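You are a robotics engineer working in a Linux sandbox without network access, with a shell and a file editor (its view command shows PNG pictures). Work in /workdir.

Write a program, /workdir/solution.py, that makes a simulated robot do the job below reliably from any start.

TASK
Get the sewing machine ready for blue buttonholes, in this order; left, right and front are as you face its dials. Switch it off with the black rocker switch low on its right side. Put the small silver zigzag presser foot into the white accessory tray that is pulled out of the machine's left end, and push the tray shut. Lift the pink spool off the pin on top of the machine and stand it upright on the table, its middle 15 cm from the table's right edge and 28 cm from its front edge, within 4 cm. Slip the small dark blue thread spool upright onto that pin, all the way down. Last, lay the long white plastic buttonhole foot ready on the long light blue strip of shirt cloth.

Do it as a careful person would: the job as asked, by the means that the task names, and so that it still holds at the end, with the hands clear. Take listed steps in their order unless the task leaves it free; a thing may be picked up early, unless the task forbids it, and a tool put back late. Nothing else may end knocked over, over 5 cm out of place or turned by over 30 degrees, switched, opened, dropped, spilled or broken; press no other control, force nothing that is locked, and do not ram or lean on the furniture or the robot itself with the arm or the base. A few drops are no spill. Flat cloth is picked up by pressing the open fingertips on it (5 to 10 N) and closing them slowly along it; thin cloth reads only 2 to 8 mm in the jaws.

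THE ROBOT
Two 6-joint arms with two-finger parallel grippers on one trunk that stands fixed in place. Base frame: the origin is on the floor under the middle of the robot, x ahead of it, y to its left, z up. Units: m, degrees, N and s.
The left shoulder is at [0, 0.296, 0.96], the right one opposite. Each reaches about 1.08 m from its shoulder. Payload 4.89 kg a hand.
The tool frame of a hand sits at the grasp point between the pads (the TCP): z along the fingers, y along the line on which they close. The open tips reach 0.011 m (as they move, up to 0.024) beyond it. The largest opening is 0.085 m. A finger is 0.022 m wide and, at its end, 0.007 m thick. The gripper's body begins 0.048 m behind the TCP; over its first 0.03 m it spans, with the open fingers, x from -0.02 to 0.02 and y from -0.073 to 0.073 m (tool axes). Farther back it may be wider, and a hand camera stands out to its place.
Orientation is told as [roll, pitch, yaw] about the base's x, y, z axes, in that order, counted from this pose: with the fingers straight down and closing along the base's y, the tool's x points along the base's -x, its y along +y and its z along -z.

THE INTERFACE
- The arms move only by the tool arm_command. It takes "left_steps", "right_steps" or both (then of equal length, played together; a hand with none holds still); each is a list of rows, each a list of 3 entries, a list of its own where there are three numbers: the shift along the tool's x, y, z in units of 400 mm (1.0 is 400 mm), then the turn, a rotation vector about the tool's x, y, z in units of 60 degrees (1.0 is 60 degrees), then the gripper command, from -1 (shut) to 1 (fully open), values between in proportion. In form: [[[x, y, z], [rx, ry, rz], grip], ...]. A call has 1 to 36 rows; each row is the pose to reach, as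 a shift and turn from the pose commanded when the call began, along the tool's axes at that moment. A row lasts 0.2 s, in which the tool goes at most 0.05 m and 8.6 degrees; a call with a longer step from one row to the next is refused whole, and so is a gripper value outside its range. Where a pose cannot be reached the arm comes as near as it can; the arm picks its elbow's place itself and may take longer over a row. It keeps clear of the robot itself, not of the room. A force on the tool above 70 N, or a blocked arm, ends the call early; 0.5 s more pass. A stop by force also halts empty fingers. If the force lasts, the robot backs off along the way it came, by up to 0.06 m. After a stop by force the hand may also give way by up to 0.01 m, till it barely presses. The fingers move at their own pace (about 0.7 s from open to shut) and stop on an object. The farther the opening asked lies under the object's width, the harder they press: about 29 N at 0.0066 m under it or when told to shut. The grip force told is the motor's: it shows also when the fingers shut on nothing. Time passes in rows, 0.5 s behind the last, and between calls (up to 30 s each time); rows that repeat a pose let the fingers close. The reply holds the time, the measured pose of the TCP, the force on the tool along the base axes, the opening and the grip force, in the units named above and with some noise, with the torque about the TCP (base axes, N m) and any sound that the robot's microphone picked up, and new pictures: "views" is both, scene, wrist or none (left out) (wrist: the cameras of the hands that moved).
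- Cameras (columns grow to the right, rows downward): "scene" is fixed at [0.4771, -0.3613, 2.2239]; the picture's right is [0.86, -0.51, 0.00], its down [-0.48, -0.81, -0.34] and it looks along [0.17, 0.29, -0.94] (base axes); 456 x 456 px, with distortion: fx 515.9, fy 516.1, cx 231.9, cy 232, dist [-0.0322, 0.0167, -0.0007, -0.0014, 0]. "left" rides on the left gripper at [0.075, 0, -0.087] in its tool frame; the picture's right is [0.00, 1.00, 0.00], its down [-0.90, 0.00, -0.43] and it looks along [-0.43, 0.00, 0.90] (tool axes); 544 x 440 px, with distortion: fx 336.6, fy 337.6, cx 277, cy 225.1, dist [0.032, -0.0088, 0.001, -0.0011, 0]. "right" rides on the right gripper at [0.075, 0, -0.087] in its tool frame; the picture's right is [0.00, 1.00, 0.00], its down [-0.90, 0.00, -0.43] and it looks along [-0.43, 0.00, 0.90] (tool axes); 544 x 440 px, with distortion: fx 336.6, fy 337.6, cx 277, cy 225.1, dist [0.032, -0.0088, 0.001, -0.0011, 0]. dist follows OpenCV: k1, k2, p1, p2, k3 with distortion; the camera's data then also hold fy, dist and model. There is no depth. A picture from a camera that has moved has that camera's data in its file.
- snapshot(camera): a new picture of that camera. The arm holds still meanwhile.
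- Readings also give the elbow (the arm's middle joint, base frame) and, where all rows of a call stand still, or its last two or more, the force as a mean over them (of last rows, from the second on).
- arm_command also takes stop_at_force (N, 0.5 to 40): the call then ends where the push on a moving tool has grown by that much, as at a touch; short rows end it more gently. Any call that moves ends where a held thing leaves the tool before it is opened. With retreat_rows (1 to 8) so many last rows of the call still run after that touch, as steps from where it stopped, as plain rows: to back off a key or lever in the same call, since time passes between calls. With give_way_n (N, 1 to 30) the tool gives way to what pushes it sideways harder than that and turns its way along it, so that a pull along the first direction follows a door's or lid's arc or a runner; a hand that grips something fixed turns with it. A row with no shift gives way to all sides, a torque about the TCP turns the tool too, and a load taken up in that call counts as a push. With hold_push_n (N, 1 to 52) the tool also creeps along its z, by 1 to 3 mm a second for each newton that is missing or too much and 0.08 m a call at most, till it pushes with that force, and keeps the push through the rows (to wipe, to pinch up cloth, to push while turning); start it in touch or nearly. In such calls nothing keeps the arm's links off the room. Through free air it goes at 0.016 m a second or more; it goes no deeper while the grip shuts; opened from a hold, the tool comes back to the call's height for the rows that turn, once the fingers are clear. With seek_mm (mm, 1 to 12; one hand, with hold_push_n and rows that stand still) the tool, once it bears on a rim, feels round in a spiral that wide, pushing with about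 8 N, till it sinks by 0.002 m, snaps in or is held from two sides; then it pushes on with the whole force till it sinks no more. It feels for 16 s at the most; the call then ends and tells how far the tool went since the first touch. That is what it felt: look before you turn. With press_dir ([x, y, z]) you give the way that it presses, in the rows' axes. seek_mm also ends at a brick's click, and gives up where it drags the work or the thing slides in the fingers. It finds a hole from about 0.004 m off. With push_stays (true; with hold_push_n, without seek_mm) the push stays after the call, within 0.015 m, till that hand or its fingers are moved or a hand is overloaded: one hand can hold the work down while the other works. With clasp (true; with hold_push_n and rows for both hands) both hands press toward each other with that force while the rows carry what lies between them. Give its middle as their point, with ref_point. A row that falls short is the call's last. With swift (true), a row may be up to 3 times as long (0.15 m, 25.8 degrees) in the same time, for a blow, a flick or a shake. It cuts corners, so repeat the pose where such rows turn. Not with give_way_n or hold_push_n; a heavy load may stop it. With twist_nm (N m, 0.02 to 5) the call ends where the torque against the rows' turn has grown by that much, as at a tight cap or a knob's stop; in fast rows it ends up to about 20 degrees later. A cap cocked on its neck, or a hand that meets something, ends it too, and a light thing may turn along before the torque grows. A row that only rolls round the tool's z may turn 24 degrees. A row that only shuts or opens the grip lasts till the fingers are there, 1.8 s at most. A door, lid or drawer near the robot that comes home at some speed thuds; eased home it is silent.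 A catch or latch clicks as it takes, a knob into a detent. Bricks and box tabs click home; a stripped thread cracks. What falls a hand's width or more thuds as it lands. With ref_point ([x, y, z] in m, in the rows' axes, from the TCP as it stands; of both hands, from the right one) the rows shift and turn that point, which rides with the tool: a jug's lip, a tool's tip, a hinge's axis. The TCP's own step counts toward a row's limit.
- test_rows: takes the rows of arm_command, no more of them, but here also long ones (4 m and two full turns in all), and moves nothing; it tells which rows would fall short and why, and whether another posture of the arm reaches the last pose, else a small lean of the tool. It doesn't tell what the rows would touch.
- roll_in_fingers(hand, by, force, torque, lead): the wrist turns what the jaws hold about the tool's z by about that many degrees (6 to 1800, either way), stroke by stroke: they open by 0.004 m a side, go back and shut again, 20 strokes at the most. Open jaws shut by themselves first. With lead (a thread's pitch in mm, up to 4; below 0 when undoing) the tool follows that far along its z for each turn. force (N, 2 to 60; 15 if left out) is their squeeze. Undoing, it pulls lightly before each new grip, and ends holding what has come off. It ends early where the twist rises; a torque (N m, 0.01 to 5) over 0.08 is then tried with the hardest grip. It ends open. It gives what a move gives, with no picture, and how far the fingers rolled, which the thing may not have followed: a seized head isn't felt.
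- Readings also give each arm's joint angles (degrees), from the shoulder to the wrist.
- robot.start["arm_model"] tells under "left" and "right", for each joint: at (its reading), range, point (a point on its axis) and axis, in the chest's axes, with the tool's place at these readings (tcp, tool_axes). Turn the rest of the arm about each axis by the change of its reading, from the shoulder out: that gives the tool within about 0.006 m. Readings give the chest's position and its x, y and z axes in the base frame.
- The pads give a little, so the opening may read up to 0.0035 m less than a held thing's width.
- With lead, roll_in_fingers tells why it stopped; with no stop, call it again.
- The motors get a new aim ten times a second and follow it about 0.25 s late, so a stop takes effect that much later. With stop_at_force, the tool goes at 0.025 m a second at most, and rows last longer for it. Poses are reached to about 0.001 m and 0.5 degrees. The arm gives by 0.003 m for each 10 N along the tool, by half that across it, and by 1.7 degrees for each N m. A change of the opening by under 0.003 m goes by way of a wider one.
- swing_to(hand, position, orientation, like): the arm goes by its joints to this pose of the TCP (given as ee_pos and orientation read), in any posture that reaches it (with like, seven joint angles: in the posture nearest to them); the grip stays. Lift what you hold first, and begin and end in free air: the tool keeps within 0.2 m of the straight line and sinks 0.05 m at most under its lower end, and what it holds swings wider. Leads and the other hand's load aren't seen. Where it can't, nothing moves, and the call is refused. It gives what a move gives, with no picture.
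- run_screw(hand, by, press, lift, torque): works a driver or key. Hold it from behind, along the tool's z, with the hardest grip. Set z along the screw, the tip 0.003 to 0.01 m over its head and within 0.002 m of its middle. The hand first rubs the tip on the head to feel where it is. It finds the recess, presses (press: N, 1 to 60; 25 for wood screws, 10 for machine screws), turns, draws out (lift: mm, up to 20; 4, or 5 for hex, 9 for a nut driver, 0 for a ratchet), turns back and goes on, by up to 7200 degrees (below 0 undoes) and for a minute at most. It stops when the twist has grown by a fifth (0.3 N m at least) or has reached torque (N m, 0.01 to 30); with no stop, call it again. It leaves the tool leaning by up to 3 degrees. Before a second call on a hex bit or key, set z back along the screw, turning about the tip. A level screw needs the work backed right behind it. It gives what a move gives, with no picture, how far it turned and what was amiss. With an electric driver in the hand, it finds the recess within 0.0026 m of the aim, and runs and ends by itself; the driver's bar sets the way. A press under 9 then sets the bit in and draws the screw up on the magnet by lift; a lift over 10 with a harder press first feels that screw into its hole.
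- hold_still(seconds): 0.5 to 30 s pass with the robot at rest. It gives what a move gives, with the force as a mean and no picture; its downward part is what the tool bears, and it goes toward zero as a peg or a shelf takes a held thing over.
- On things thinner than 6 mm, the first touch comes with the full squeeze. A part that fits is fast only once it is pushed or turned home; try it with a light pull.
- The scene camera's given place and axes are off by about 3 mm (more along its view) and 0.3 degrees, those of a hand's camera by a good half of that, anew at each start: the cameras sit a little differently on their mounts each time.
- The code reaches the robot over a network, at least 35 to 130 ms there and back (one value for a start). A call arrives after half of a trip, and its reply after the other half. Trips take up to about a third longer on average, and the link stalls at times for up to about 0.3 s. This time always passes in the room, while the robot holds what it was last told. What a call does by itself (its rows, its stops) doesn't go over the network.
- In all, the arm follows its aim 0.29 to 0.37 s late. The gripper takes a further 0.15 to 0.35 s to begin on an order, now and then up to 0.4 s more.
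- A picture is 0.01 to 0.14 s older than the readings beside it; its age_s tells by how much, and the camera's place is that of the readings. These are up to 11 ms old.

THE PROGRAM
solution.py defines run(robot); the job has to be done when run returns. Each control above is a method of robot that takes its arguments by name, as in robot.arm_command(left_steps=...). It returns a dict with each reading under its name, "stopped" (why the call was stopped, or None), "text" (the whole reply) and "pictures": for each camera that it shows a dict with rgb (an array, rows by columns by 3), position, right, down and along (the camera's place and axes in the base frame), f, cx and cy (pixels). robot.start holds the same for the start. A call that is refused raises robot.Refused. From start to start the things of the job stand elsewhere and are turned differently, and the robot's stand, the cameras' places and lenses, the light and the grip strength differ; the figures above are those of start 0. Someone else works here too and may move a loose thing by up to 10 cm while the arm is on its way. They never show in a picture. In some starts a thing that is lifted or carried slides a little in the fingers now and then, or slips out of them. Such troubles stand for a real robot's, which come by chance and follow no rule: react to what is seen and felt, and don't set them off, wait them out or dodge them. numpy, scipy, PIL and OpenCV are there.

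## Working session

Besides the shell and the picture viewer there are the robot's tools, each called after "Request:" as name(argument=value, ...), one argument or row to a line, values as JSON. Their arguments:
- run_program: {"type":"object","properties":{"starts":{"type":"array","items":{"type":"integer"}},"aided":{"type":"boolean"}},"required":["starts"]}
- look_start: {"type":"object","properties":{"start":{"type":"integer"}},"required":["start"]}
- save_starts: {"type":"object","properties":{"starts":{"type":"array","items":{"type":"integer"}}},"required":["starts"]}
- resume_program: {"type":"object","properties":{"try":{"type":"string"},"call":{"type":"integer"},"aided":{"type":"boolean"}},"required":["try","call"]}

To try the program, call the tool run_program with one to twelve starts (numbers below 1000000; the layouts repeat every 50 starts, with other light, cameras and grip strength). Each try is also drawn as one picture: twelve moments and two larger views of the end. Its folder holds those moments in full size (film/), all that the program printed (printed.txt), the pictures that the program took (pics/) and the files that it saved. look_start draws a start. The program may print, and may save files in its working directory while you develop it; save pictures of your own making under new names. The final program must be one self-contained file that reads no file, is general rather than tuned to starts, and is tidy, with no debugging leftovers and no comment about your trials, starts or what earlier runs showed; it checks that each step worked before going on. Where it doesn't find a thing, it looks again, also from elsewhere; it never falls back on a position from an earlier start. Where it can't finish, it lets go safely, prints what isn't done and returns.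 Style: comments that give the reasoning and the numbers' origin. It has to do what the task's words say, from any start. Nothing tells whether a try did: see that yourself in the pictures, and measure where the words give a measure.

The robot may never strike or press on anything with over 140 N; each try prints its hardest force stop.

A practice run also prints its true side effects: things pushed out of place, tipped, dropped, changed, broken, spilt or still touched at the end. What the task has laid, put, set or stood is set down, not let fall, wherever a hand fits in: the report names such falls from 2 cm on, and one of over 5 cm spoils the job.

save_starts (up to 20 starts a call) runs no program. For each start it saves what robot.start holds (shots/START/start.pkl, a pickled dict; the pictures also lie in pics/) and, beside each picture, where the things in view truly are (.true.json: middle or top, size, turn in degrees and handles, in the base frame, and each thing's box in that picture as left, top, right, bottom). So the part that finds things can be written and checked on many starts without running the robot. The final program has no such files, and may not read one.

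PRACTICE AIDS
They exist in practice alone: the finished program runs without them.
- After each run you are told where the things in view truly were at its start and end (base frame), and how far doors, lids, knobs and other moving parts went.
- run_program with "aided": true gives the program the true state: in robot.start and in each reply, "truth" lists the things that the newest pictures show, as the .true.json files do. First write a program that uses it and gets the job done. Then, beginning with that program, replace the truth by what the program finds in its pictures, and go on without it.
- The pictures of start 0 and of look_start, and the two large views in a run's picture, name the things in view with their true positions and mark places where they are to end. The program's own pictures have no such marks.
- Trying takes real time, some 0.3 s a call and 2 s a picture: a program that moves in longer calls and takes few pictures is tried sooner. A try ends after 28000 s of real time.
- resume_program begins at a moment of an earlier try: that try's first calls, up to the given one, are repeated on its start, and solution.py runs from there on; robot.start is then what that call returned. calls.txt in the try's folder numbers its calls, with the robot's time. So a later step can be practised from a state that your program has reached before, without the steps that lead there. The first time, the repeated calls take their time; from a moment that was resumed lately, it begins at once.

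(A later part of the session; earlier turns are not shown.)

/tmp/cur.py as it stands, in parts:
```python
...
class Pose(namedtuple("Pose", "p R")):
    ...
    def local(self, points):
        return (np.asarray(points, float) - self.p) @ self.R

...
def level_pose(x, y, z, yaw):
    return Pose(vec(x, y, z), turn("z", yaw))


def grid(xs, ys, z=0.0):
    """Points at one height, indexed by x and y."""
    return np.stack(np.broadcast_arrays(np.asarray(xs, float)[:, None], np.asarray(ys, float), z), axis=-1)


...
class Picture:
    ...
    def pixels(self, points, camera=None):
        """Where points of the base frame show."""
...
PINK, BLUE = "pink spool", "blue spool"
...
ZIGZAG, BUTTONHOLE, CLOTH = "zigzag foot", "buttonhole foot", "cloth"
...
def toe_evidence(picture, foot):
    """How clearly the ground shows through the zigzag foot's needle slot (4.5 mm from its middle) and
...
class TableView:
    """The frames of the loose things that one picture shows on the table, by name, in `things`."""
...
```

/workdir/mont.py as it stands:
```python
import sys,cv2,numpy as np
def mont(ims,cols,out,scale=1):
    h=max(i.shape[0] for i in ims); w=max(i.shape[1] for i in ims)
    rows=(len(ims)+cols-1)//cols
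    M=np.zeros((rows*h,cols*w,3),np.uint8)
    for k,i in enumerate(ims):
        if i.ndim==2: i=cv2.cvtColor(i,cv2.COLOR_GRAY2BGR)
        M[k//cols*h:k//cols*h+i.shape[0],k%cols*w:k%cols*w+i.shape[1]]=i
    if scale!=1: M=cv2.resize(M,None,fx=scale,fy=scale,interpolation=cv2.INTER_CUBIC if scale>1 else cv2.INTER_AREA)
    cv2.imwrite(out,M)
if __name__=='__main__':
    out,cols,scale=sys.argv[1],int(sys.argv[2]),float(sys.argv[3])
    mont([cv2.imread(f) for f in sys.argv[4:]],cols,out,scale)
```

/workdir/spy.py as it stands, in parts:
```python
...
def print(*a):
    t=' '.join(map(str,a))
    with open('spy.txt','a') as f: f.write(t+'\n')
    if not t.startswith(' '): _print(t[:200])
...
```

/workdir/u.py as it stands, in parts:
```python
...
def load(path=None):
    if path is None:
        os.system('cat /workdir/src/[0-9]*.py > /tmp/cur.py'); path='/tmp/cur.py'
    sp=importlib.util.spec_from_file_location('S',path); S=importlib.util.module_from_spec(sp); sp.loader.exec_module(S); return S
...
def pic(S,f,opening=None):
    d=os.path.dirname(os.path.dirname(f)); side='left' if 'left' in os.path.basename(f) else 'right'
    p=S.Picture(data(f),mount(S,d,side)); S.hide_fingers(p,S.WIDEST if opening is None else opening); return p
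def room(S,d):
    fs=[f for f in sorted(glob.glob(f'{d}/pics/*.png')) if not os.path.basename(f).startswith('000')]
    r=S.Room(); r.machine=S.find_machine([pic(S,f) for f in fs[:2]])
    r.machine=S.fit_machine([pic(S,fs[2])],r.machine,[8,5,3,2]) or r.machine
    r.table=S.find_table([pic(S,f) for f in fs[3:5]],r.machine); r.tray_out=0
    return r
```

View /workdir/v/a.png

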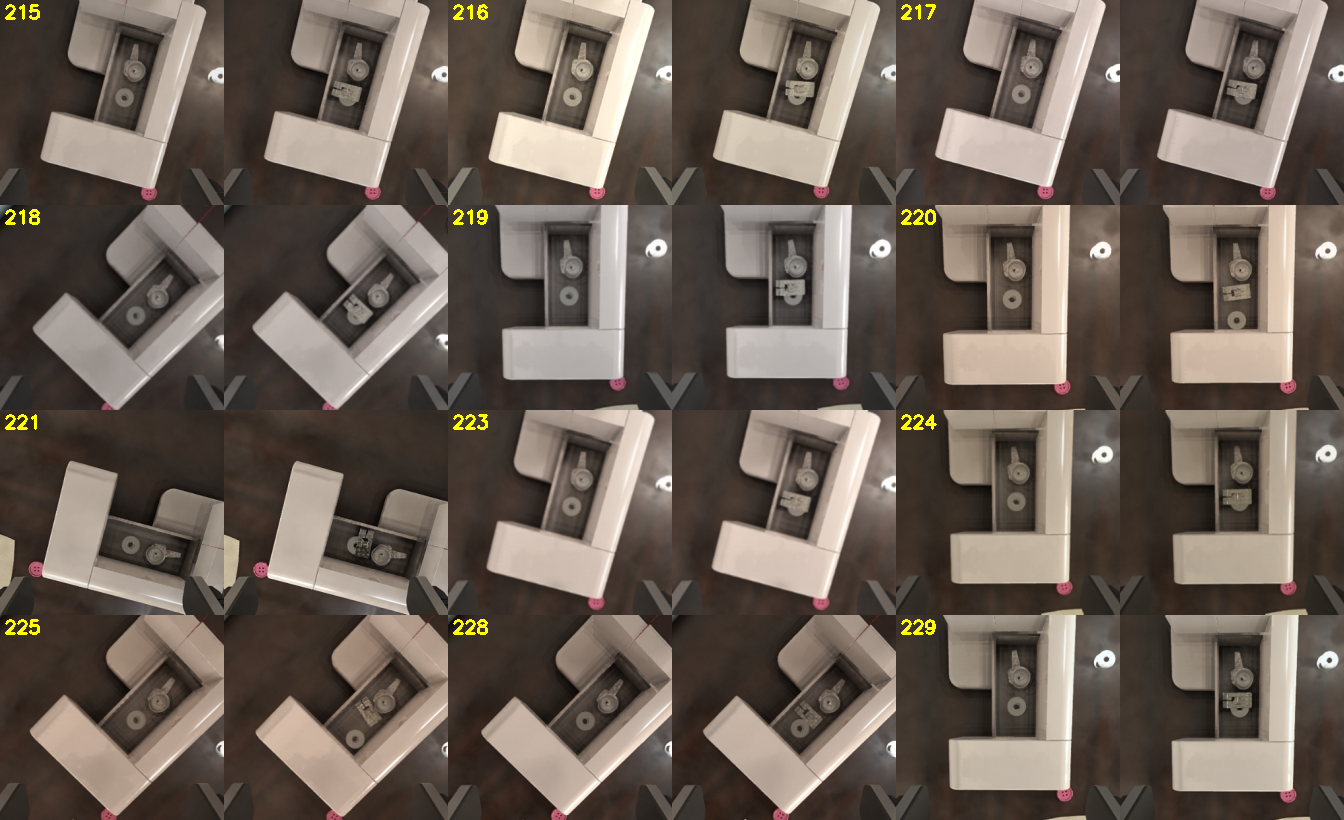

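View /workdir/v/b.png

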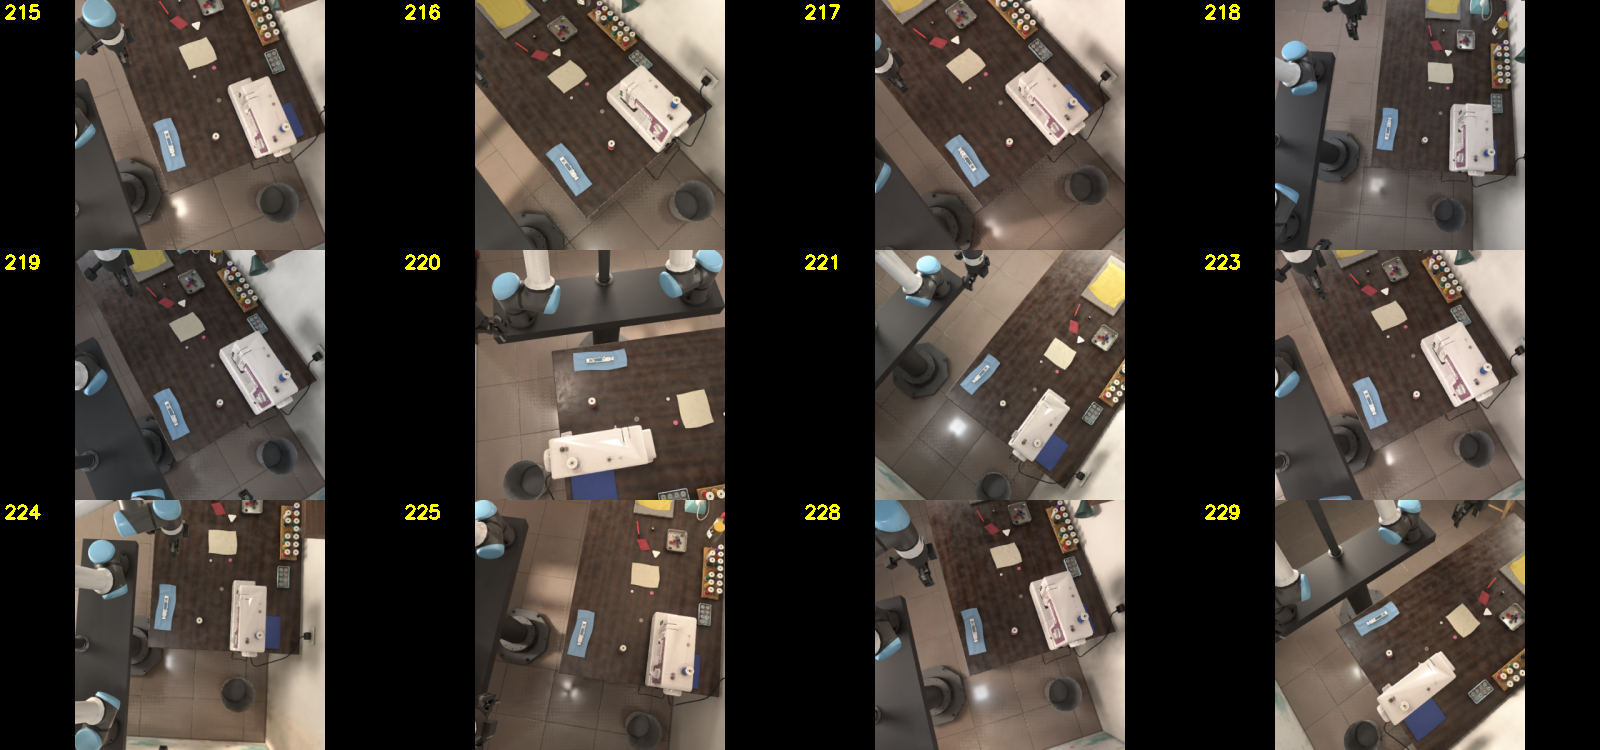

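```bash
cd /workdir && cat > t55.py <<'E'
from u import *
from mont import mont
S=load(); globals().update({k:v for k,v in vars(S).items() if not k.startswith('__') and k not in('cv2','np')})
ims=[]
for d,ns in (('runs/063_start217',(47,51,56,61,66,71,94,98)),('runs/063_start221',(48,51,55,61,66,71,86,89))):
    r=room(S,d); r.tray_out=.1
    for n in ns:
        p=pic(S,f'{d}/pics/{n:03d}_left.png'); f=TableView(p,r,{ZIGZAG,BUTTONHOLE,BLUE,CLOTH}).things.get(ZIGZAG)
        if f is None: print(d,n,None); ims.append(np.zeros((240,240,3),np.uint8)); continue
        a,b=toe_evidence(p,f),toe_evidence(p,f@level_pose(0,0,0,180))
        print(d[-3:],n,f.p[:2].round(4),round(f.yaw),round(a,2),round(b,2),'cam',f.local(p.camera.p).round(3))
        g=level_pose(*f.p,f.yaw%180); px=np.float32(p.pixels(g(grid(np.linspace(.02,-.02,240),np.linspace(.02,-.02,240),.002))))
        ims.append(cv2.remap(np.uint8(255*(p.rgb[...,::-1]/255)**.7),px,None,cv2.INTER_CUBIC))
mont(ims,8,'v/a.png',0.7)
Q='runs/063_start221/pics/'
mont([cv2.imread(Q+f'{n}_left.png') for n in (191,196,201,207,233,239)],3,'v/b.png',0.7)
E
python t55.py
```

```text
217 47 [0.5356 0.2491] 126 1.83 0.05 cam [-0.003  0.007  0.297]
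217 51 [0.5354 0.2495] -55 0.5 0.43 cam [0.069 0.001 0.179]
217 56 [0.5357 0.2497] 124 1.57 0.14 cam [0.068 0.001 0.179]
217 61 [0.536  0.2498] -55 1.07 0.72 cam [ 0.068 -0.002  0.18 ]
217 66 [0.5357 0.2497] 124 1.34 0.05 cam [ 0.069 -0.001  0.179]
217 71 [0.5357 0.249 ] -55 0.88 0.42 cam [ 0.068 -0.001  0.179]
217 94 [0.5356 0.2489] 124 1.62 0.46 cam [-0.007  0.007  0.297]
217 98 [0.5361 0.2501] 125 0.95 0.77 cam [-0.069  0.003  0.179]
runs/063_start221 48 None
221 51 [0.6862 0.2978] 126 2.05 0.24 cam [0.07  0.091 0.282]
221 55 [0.6866 0.2983] -54 0.51 -0.1 cam [ 0.072 -0.001  0.184]
221 61 [0.6864 0.2984] 126 0.3 0.26 cam [ 0.072 -0.001  0.184]
221 66 [0.6868 0.2981] -53 0.58 0.2 cam [ 0.071 -0.002  0.185]
221 71 [0.6868 0.2981] 127 0.84 0.13 cam [ 0.072 -0.001  0.185]
runs/063_start221 86 None
221 89 [0.6874 0.2976] 125 1.16 0.07 cam [-0.01   0.003  0.304]
```

View /workdir/v/a.png

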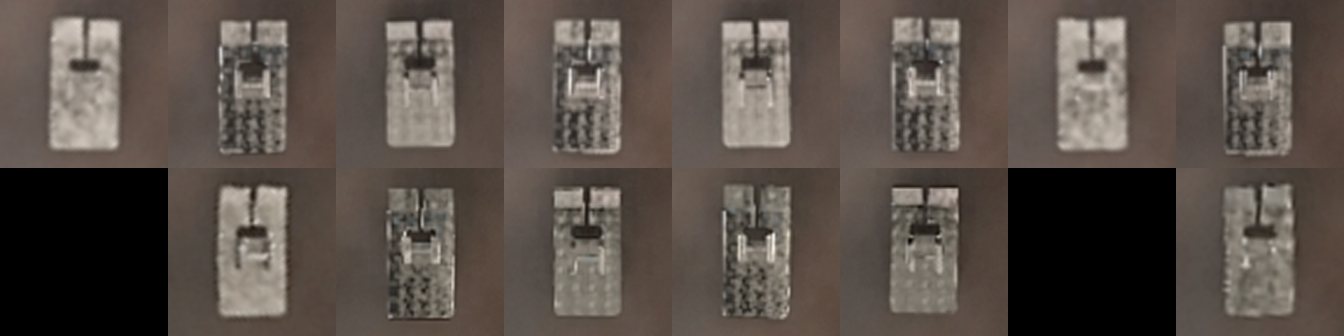

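View /workdir/v/b.png

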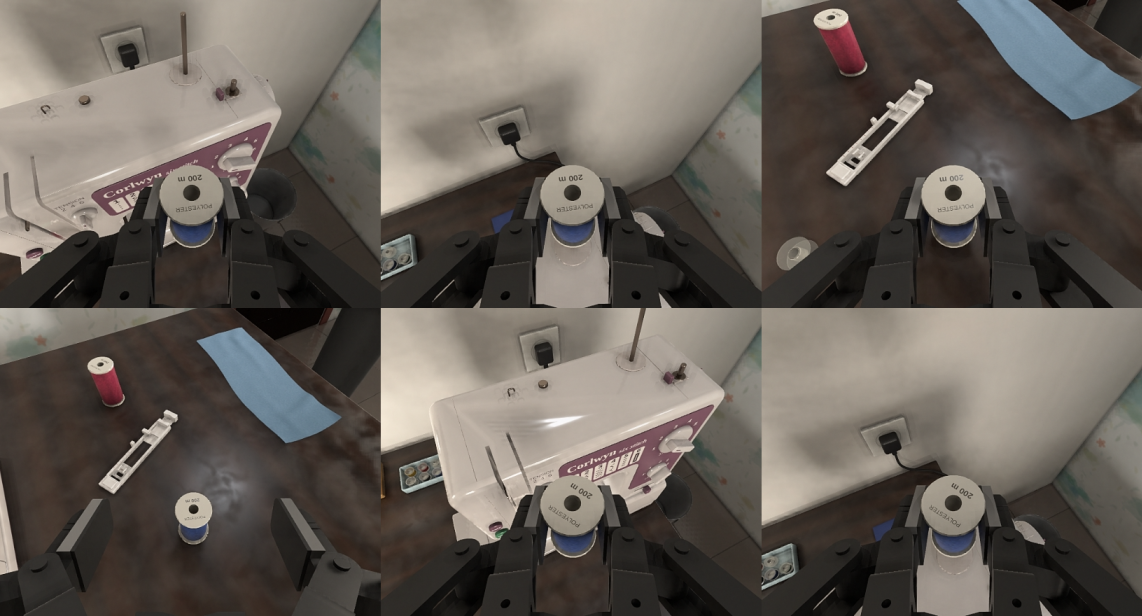

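```bash
cd /workdir && md5sum solution.py final_1620.py && wc -l solution.py src/*.py && ls runs | tail -15
```

```text
dd851e8ac9d2305a80c17fb319d9a768  solution.py
dd851e8ac9d2305a80c17fb319d9a768  final_1620.py
  2293 solution.py
   130 src/00_head.py
   154 src/10_picture.py
   120 src/20_arm.py
    86 src/25_room.py
   336 src/30_hand.py
   137 src/40_machine.py
    59 src/42_parts.py
   166 src/44_spools.py
   225 src/45_things.py
   880 src/50_job.py
  4586 total
060_start205
060_start214
062_start204
063_start215
063_start216
063_start217
063_start218
063_start219
063_start220
063_start221
063_start223
063_start224
063_start225
063_start228
063_start229
```

```bash
cd /workdir && cat src/00_head.py src/10_picture.py src/20_arm.py src/25_room.py
```

```text
"""Get the sewing machine ready for blue buttonholes.

Lengths are in metres and angles in degrees. Sizes of the machine and of its parts were measured
on them; where anything stands is found anew in the pictures.
"""
import itertools
import math
from collections import namedtuple

import cv2
import numpy as np
from scipy.ndimage import gaussian_filter1d, grey_closing, map_coordinates
from scipy.optimize import least_squares
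from scipy.spatial.transform import Rotation


class Trouble(Exception):
    """A step cannot be carried out or did not work."""


class Unreachable(Trouble):
    """No free way leads there; nothing has moved."""


class Blocked(Trouble):
    """The fingertips have come down on something beside what they were to take, such as a bobbin."""

    def __init__(self, name, balls):
        super().__init__(f"the fingertips met something beside the {name}")
        self.balls = balls


class Slipped(Trouble):
    """What a hand held has left it."""

    def __init__(self, name, place):
        super().__init__(f"the {name} slipped out of the fingers")
        self.name, self.place = name, place


# ---------------------------------------------------------------------------------------------
# Geometry
# ---------------------------------------------------------------------------------------------

UP = np.array([0.0, 0.0, 1.0])
FINGERS_DOWN = np.diag([-1.0, 1.0, -1.0])   # the tool's axes at orientation [0, 0, 0]


def vec(*values):
    return np.array(values, float)


def unit(v):
    return v / np.linalg.norm(v, axis=-1, keepdims=True)


def heading(azimuth):
    """The level unit vector at this angle from the base's x."""
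    return vec(math.cos(math.radians(azimuth)), math.sin(math.radians(azimuth)), 0)


def azimuth_of(v):
    return math.degrees(math.atan2(v[1], v[0]))


def turn(axis, angle):
    """The rotation matrix about the axis 'x', 'y' or 'z'."""
    c, s = math.cos(math.radians(angle)), math.sin(math.radians(angle))
    return np.array({"x": [[1, 0, 0], [0, c, -s], [0, s, c]],
                     "y": [[c, 0, s], [0, 1, 0], [-s, 0, c]],
                     "z": [[c, -s, 0], [s, c, 0], [0, 0, 1]]}[axis], float)


def spin(rotation_vector):
    return Rotation.from_rotvec(rotation_vector, degrees=True).as_matrix()


def rotation_vector(matrix):
    return Rotation.from_matrix(matrix).as_rotvec(degrees=True)


def tool_axes(tilt, azimuth, roll=0):
    """Fingers lifted by `tilt` from straight down toward `azimuth`. They close along a level
    line, with the camera below them at roll 0 and above them at roll 180."""
    return turn("z", azimuth) @ turn("y", -tilt) @ FINGERS_DOWN @ turn("z", roll)


class Pose(namedtuple("Pose", "p R")):
    """A frame: its origin, and its axes as the columns of R."""

    def __call__(self, local):
        return np.asarray(local, float) @ self.R.T + self.p

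    def local(self, points):
        return (np.asarray(points, float) - self.p) @ self.R

    def shifted(self, shift):
        return Pose(self.p + shift, self.R)

    def raised(self, height):
        return self.shifted(height * UP)

    def backed(self, distance):
        return self.shifted(-distance * self.R[:, 2])

    def __matmul__(self, inner):
        return Pose(self(inner.p), self.R @ inner.R)

    def inverse(self):
        return Pose(-self.p @ self.R, self.R.T)

    @property
    def yaw(self):
        return azimuth_of(self.R[:, 0])


def level_pose(x, y, z, yaw):
    return Pose(vec(x, y, z), turn("z", yaw))


def grid(xs, ys, z=0.0):
    """Points at one height, indexed by x and y."""
    return np.stack(np.broadcast_arrays(np.asarray(xs, float)[:, None], np.asarray(ys, float), z), axis=-1)


def putting(tool_point, place, axes):
    """The tool pose with these axes that brings a point riding with the tool to `place`."""
    return Pose(place - axes @ tool_point, axes)


# ---------------------------------------------------------------------------------------------
# Pictures, and fitting the outline of a known thing to them
# ---------------------------------------------------------------------------------------------

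class Picture:
    """A picture with its camera's pose (x right, y down, z along the view)."""

    def __init__(self, data, mount_error=None):
        self.rgb = np.asarray(data["rgb"], np.float32)
        axes = np.column_stack([data["right"], data["down"], data["along"]])
        self.camera = Pose(np.array(data["position"], float), Rotation.from_matrix(axes).as_matrix())
        self.mount_error = mount_error or Pose(np.zeros(3), np.eye(3))
        self.camera = self.camera @ self.mount_error
        self.focal = vec(data["f"], data.get("fy", data["f"]))
        self.centre = vec(data["cx"], data["cy"])
        self.distortion = np.array(data.get("dist", np.zeros(5)), float)
        self.size = vec(*self.rgb.shape[1::-1])
        self.grey = self.rgb.mean(axis=2)
        self.shade = np.sqrt(self.grey)   # the grain is about even in this, and dark edges count more
        self.free = np.ones(self.grey.shape, np.uint8)   # 0 where the own hand is in the way

    def pixels(self, points, camera=None):
        """Where points of the base frame show."""
        seen = (camera or self.camera).local(points)
        depth = np.maximum(seen[..., 2], 1e-3)
        # The distortion's polynomial folds back far outside the picture, hence the clipping.
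        x, y = np.clip(seen[..., 0] / depth, -1.5, 1.5), np.clip(seen[..., 1] / depth, -1.5, 1.5)
        k1, k2, p1, p2, k3 = self.distortion
        r2 = x * x + y * y
        radial = 1 + r2 * (k1 + r2 * (k2 + r2 * k3))
        bent = np.stack([x * radial + 2 * p1 * x * y + p2 * (r2 + 2 * x * x),
                         y * radial + 2 * p2 * x * y + p1 * (r2 + 2 * y * y)], axis=-1)
        return bent * self.focal + self.centre

    def rays(self, pixels):
        pixels = np.asarray(pixels, float)
        flat = cv2.undistortPoints(((pixels - self.centre) / self.focal).reshape(-1, 1, 2),
                                   np.eye(3), self.distortion).reshape(pixels.shape)
        return np.concatenate([flat, np.ones_like(flat[..., :1])], axis=-1) @ self.camera.R.T

    def on_plane(self, pixels, point, normal=UP):
        """Where the pixels' rays meet the plane through `point`."""
        rays = self.rays(pixels)
        return self.camera.p + rays * ((point - self.camera.p) @ normal / (rays @ normal))[..., None]

    def hide(self, points, camera=None):
        """Mark the hull of these points as not showing what lies behind them."""
        cv2.fillConvexPoly(self.free, cv2.convexHull(np.int32(self.pixels(points, camera)).reshape(-1, 2)), 0)

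    def shows(self, points, camera=None):
        return nearest(self.free, self.pixels(points, camera)) > 0

    def ratio(self, a, b):
        """The logarithm of the ratio of two colour channels (0 red, 1 green, 2 blue). It does not
        change with the brightness, and a colour cast only shifts it."""
        smooth = cv2.GaussianBlur(self.rgb, (0, 0), 0.8) + 6   # the 6 quiets the grain in black
        return np.log(smooth[..., a] / smooth[..., b])

    def purple(self):
        """The panel reads about 0.5 in red and 0.1 in blue over green; wood is as red but lacks the
        blue, and the machine's white stays under 0.2 in both."""
        red, blue = self.ratio(0, 1), self.ratio(2, 1)
        return (red + blue > 0.3) & (red > 0.15) & (blue > -0.12)


def nearest(channel, pixels):
    """The channel's values at these pixels; 0 outside the picture."""
    column, row = np.rint(pixels[..., 0]).astype(int), np.rint(pixels[..., 1]).astype(int)
    inside = (column >= 0) & (column < channel.shape[1]) & (row >= 0) & (row < channel.shape[0])
    return channel[row * inside, column * inside] * inside


def sample(channel, pixels):
    return map_coordinates(channel, [pixels[..., 1], pixels[..., 0]], order=1, mode="nearest")


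def disc(radius):
    return cv2.getStructuringElement(cv2.MORPH_ELLIPSE, (2 * radius + 1,) * 2)


def edge(a, b, bright, count):
    """Samples of the straight edge from a to b. Each is three points: one on the edge, one just
    farther along it and one just beside it, in the direction `bright`."""
    a, b = np.array(a, float), np.array(b, float)
    at = a + np.linspace(0, 1, count)[:, None] * (b - a)
    return np.stack([at, at + 1e-4 * unit(b - a), at + 1e-4 * unit(np.array(bright, float))], axis=1)


def rim(radius, z, angles, bright_inside=True):
    """Samples of a level circle round the z axis, in the form that `edge` gives."""
    angles = np.radians(angles)
    out = np.stack([np.cos(angles), np.sin(angles), np.zeros_like(angles)], axis=1)
    at = radius * out + z * UP
    return np.stack([at, at + 1e-4 * np.cross(UP, out), at + (-1e-4 if bright_inside else 1e-4) * out], axis=1)


def directions(samples):
    """The places of projected edge samples, and unit vectors along them and to their bright side."""
    at = samples[:, 0]
    along = unit(samples[:, 1] - at + 1e-12)
    normal = along[:, ::-1] * [1, -1]
    return at, along, normal * np.sign(np.sum(normal * (samples[:, 2] - at), axis=1))[:, None]


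def step_across(channel, samples, width):
    """How much brighter it is `width` pixels to the bright side of each sample than to the other."""
    at, _, normal = directions(samples)
    return sample(channel, at + width * normal) - sample(channel, at - width * normal)


def find_edges(channel, samples, reach, contrast):
    """Search `reach` pixels to both sides of each projected sample for the steepest rise toward
    its bright side. Gives the places, the normals and which samples showed a rise of `contrast`."""
    at, along, normal = directions(samples)
    offsets = np.arange(-reach - 2, reach + 2.1, 0.5)
    line = at[:, None] + offsets[:, None] * normal[:, None]
    profile = np.mean([sample(channel, line + k * along[:, None]) for k in (-1, 0, 1)], axis=0)
    # With this smoothing a sharp step of height h gives a slope of about h / 4 a sample.
    rise = 4 * gaussian_filter1d(profile, 1.3, axis=1, order=1)[:, 3:-3]
    rows, peak = np.arange(len(at)), np.argmax(rise[:, 1:-1], axis=1) + 1
    before, top, after = rise[rows, peak - 1], rise[rows, peak], rise[rows, peak + 1]
    shift = 0.5 * (before - after) / np.minimum(before - 2 * top + after, -1e-9)
    place = at + (offsets[peak + 3] + 0.5 * np.clip(shift, -1, 1))[:, None] * normal
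    inside = np.all((place >= 2) & (place <= vec(*channel.shape[::-1]) - 3), axis=1)
    return place, normal, inside & (top >= np.maximum(before, after)) & (top > contrast)


Fit = namedtuple("Fit", "values support")


def fit_outline(views, start, spread, reaches, tolerance=1.0):
    """Move an outline till it lies on the pictures' edges.

    views:   (channel, contrast, function from the parameters to projected edge samples)
    spread:  how far each parameter is expected to be off; it holds those that the edges don't fix
    reaches: search widths in pixels, coarse to fine
    Gives the parameters and the share of the samples that end within `tolerance` of an edge."""
    start, spread = np.array(start, float), np.array(spread, float)
    steps = np.zeros(len(start))
    for reach in reaches:
        found = [find_edges(channel, outline(start + steps * spread), reach, contrast)
                 for channel, contrast, outline in views]

        def misses(trial):
            return np.concatenate([np.sum((outline(start + trial * spread)[:, 0] - place) * normal, axis=1)[seen]
                                   for (_, _, outline), (place, normal, seen) in zip(views, found)])

        # Cauchy's loss lets edges of other things, which some samples catch, count for little.
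        steps = least_squares(lambda trial: np.r_[misses(trial), 0.3 * trial], steps,
                              loss="cauchy", f_scale=max(0.4, reach / 5), max_nfev=30).x
    total = sum(len(seen) for _, _, seen in found)
    return Fit(start + steps * spread, np.sum(np.abs(misses(steps)) < tolerance) / total)


# ---------------------------------------------------------------------------------------------
# The arms: reach, and clearance from the room
# ---------------------------------------------------------------------------------------------

WIDEST = 0.085
FINGER_HALF_WIDTH = 0.011
FINGER_THICKNESS = 0.0075
MIRROR = np.diag([1.0, -1.0, 1.0])


def tip_length(opening):
    """How far the fingertips reach beyond the TCP. They swing on links of 57.5 mm, which gives
    the 11 mm (open) and 24 mm (shut) of the robot's data."""
    return math.sqrt(0.0575 ** 2 - (opening / 2 - 0.0057) ** 2) - 0.033


def gripper_balls(opening):
    """Balls (x, y, z, radius; tool frame) that cover the hand: first the pads, then the rest."""
    tip, half = tip_length(opening), opening / 2
    pads = [(x, side * (half + 0.004), tip - back, 0.004)
            for side in (-1, 1) for x in (-0.007, 0.007) for back in (0.004, 0.016, 0.03)]
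    rest = [(0, 0, -0.11, 0.04), (-0.04, 0, -0.115, 0.022), (0.08, 0, -0.095, 0.026), (0.055, 0, -0.12, 0.015)]
    for side in (-1, 1):
        rest += [(0, side * 0.058, -0.072, 0.016), (0, side * 0.018, -0.085, 0.028)]
        for x in (-1, 1):
            rest += [(x * 0.013, side * (half + 0.0075), tip - 0.0445, 0.0065),
                     (x * 0.013, side * (half / 2 + 0.01), tip / 2 - 0.06, 0.0065),
                     (x * 0.008, side * (half + 0.0255), tip - 0.051, 0.0065)]
    return np.array(pads), np.array(rest)


class Arm:
    """Closed-form kinematics of one arm, with the elbow up and the wrist as at the start.

    The lengths come from robot.start["arm_model"]. The left arm is the right one's mirror image."""

    def __init__(self, start, side):
        model = start["arm_model"][side]
        joints = [0, 1, 3, 4, 5, 6]   # the third of the seven readings is not a joint
        self.mirror = MIRROR if side == "left" else np.eye(3)
        points = (np.array(model["point"])[joints] + start["chest position"]) @ self.mirror
        tcp = (np.array(model["tcp"]) + start["chest position"]) @ self.mirror
        across = heading(model["at"][0] + 90)
        self.shoulder = points[0]
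        self.limits = np.array(model["range"], float)[joints]
        self.limits[4, 1] = 125   # bent farther, the wrist swings the open fingers close under the forearm

        def in_plane(v):
            return np.linalg.norm(v - (v @ across) * across)

        self.upper, self.fore = in_plane(points[2] - points[1]), in_plane(points[3] - points[2])
        self.offset = (points[4] - points[0]) @ across
        tool_z = np.array(model["tool_axes"][2]) @ self.mirror
        self.hand = (tcp - points[4]) @ tool_z
        self.link = np.linalg.norm(tcp - self.hand * tool_z - points[4])

    def joints(self, pose, spare=0.006):
        """The joint angles for a pose, or None. `spare` of the stretch is kept, as the model is
        good to 6 mm only."""
        axes = self.mirror @ pose.R @ self.mirror
        tool_x, tool_z = axes[:, 0], axes[:, 2]
        wrist = pose.p @ self.mirror - self.hand * tool_z - self.shoulder
        far = math.hypot(wrist[0], wrist[1])
        if far < self.offset + 0.1:
            return None
        pan = azimuth_of(wrist) - math.degrees(math.asin(self.offset / far))
        out, across = heading(pan), heading(pan + 90)
        z_out, z_across, z_up = tool_z @ out, tool_z @ across, tool_z[2]
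        level = math.hypot(z_out, z_up)
        if level < 0.26:   # within 15 degrees of the wrist's dead point
            return None
        link_out, link_up = -z_up / level, z_out / level
        a, b = wrist @ out - self.link * link_out, wrist[2] - self.link * link_up
        stretch = math.hypot(a, b)
        if not 0.2 < stretch < self.upper + self.fore - spare:
            return None
        elbow = math.acos((stretch ** 2 - self.upper ** 2 - self.fore ** 2) / (2 * self.upper * self.fore))
        lift = math.atan2(a, b) - math.atan2(self.fore * math.sin(elbow), self.upper + self.fore * math.cos(elbow))
        back = -(link_out * out + link_up * UP)
        roll = math.atan2(-(back @ axes[:, 1]), back @ tool_x)
        angles = np.degrees([math.radians(pan), lift, elbow, lift + elbow + math.atan2(link_up, link_out),
                             math.acos(z_across), roll])
        within = (angles > self.limits[:, 0] + 2) & (angles < self.limits[:, 1] - 2)
        return angles if within.all() else None

    def chain(self, angles):
        """The tool's pose and balls (x, y, z, radius) along the links, for these joint angles."""
        pan, lift, elbow, pitch, bend, roll = angles
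        out, across = heading(pan), heading(pan + 90)

        def leaning(angle):
            return math.sin(math.radians(angle)) * out + math.cos(math.radians(angle)) * UP

        at_elbow = self.shoulder + self.upper * leaning(lift)
        at_pitch = at_elbow + self.fore * leaning(lift + elbow)
        link = leaning(lift + elbow - pitch + 90)
        at_bend = at_pitch + self.offset * across
        at_roll = at_bend + self.link * link
        tool_z = math.cos(math.radians(bend)) * across + math.sin(math.radians(bend)) * leaning(lift + elbow - pitch + 180)
        tool_x = -math.cos(math.radians(roll)) * link - math.sin(math.radians(roll)) * np.cross(tool_z, link)
        axes = np.column_stack([tool_x, np.cross(tool_z, tool_x), tool_z])
        inner = self.offset * across
        tubes = [(self.shoulder + inner, at_elbow + inner, 0.065, 5), (at_elbow, at_pitch, 0.05, 6),
                 (at_pitch - 0.02 * across, at_bend, 0.045, 4), (at_bend - 0.02 * link, at_roll, 0.045, 4),
                 (at_roll - 0.02 * tool_z, at_roll + 0.1 * tool_z, 0.042, 4)]
        balls = np.vstack([np.c_[np.linspace(a, b, n) @ self.mirror, np.full(n, r)] for a, b, r, n in tubes])
        return Pose((at_roll + self.hand * tool_z) @ self.mirror, self.mirror @ axes @ self.mirror), balls


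def box_gaps(balls, boxes, frame):
    """The gap of each ball to each box (rows of x, y and z limits in `frame`)."""
    centres = frame.local(balls[:, :3])[:, None]
    outside = np.maximum(boxes[:, 0::2] - centres, centres - boxes[:, 1::2])
    return np.linalg.norm(np.maximum(outside, 0), axis=2) + np.minimum(outside.max(axis=2), 0) - balls[:, 3:]


def ball_gaps(balls, others):
    return np.linalg.norm(balls[:, None, :3] - others[:, :3], axis=2) - balls[:, 3:] - others[:, 3]


# ---------------------------------------------------------------------------------------------
# The workplace
# ---------------------------------------------------------------------------------------------
# The machine's frame has its origin on the floor under the spool pin, x toward the machine's back
# and y to its left. The table's frame lies on the floor under its front right corner, with the
# same directions. So z is the height above the floor in both.

TABLE_Z = 0.76
PIN_SEAT_Z, PIN_TIP_Z, PIN_RADIUS = 1.054, 1.114, 0.0025
SWITCH_OFF = vec(-0.046, -0.0765, 0.8115)   # the middle of the rocker's lower half, marked O
TRAY_TRAVEL = 0.1
TRAY_TOP_Z, BIN_FLOOR_Z = 0.845, 0.782
TRAY_SHUT_Y = 0.285                         # the tray's end face
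BIN_X, BIN_Y = (-0.062, -0.02), (0.241, 0.335)   # pulled out

TOP_X, TOP_Y = (-0.085, 0.03), (-0.072, 0.222)   # the machine's flat top, round the pin

SPOOL_RADIUS, SPOOL_HEIGHT = 0.015, 0.054
SPOOL_MIDDLE = SPOOL_HEIGHT / 2 * UP
FLANGE, HOLE_RADIUS = 0.002, 0.0039

MACHINE_BOXES = np.array([
    [*TOP_X, *TOP_Y, 0.915, 1.052],                     # head
    [-0.085, 0.03, -0.072, 0.205, TABLE_Z, 0.915],      # pillar, needle and presser bar
    [-0.105, -0.08, -0.055, 0.16, 0.855, 1.035],        # dials
    [-0.089, -0.08, 0.16, 0.215, 0.93, 0.99],           # keys
    [-0.097, 0.03, -0.072, 0.222, TABLE_Z, 0.845],      # bed
    [-0.097, 0.025, 0.2, 0.29, TABLE_Z, 0.78],          # base plate
    [-0.063, 0.023, 0.2, 0.236, TABLE_Z, TRAY_TOP_Z],   # free arm
    [-0.065, 0.02, -0.1, -0.07, 0.955, 1.04],           # hand wheel
    [-0.052, -0.036, -0.04, -0.015, 1.05, 1.075],       # bobbin winder
    [-0.012, 0.008, 0.09, 0.15, 1.05, 1.068],           # thread guides
    [-0.012, 0.06, -0.16, -0.07, 0.4, 0.826],           # leads
    [0.28, 1.0, -2.0, 2.0, 0.0, 3.0],                   # back wall
    [-2.0, 1.0, -2.0, -0.78, 0.0, 3.0],                 # side wall
    [0.03, 0.3, 0.29, 1.5, 1.3, 1.4],                   # shelf
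    [0.15, 0.3, 0.42, 0.62, 0.9, 1.3],                  # lamp
    [0.11, 0.3, 0.24, 1.5, TABLE_Z, 0.9],               # thread rack and jars
    [-0.25, 0.3, 0.58, 1.5, TABLE_Z, 0.8],              # other sewing things
])
TRAY_BOXES = np.array([                                 # pulled out
    [-0.092, -0.0625, 0.221, 0.385, TABLE_Z, TRAY_TOP_Z],   # front cover
    [-0.092, 0.018, 0.335, 0.389, TABLE_Z, TRAY_TOP_Z],     # end cap with its grip
    [-0.02, -0.016, 0.236, 0.34, TABLE_Z, 0.806],           # the bin's back wall
])
TABLE_BOX = np.array([[-0.56, 0.28, -0.08, 1.6, 0.65, TABLE_Z]])
ROBOT_BOXES = np.array([[-0.15, 0.17, -0.56, 0.56, 0.0, 0.8], [-0.15, 0.02, -0.05, 0.05, 0.8, 2.0]])   # plate, mast
BASE = level_pose(0, 0, 0, 0)


class Room:
    """What the arms have to keep clear of."""

    def __init__(self):
        self.machine = None   # the frames, once they are found
        self.table = None
        self.tray_out = TRAY_TRAVEL
        self.pin_radius = SPOOL_RADIUS   # with what is on it
        self.things = {}      # balls (x, y, z, radius) round the loose things, by name

    def boxes(self, ignore=()):
        tray = TRAY_BOXES + (self.tray_out - TRAY_TRAVEL) * vec(0, 0, 1, 1, 0, 0)
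        pin = np.r_[self.pin_radius * vec(-1, 1, -1, 1), PIN_SEAT_Z, PIN_TIP_Z]
        return np.vstack([MACHINE_BOXES] + [box for name, box in (("tray", tray), ("pin", pin)) if name not in ignore])

    def gap(self, pads, rest, ignore=()):
        """The least gap between the balls and the room. The pads may come down to the table."""
        if self.machine is None:
            return 1.0
        balls = np.vstack([pads, rest])
        gaps = [box_gaps(balls, self.boxes(ignore), self.machine).min(), box_gaps(rest, TABLE_BOX, self.machine).min(initial=1)]
        gaps += [ball_gaps(balls, thing).min() for name, thing in self.things.items() if name not in ignore]
        return min(gaps)

    def in_sight(self, eye, points):
        """Which of the points the machine does not hide from `eye`."""
        eye = self.machine.local(eye)
        rays = self.machine.local(points) - eye
        rays[rays == 0] = 1e-9
        clear = np.ones(points.shape[:-1], bool)
        for box in self.boxes():
            low, high = (box[0::2] - eye) / rays, (box[1::2] - eye) / rays
            clear &= np.minimum(low, high).max(axis=-1).clip(min=0) > np.maximum(low, high).min(axis=-1).clip(max=1)
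        return clear
```

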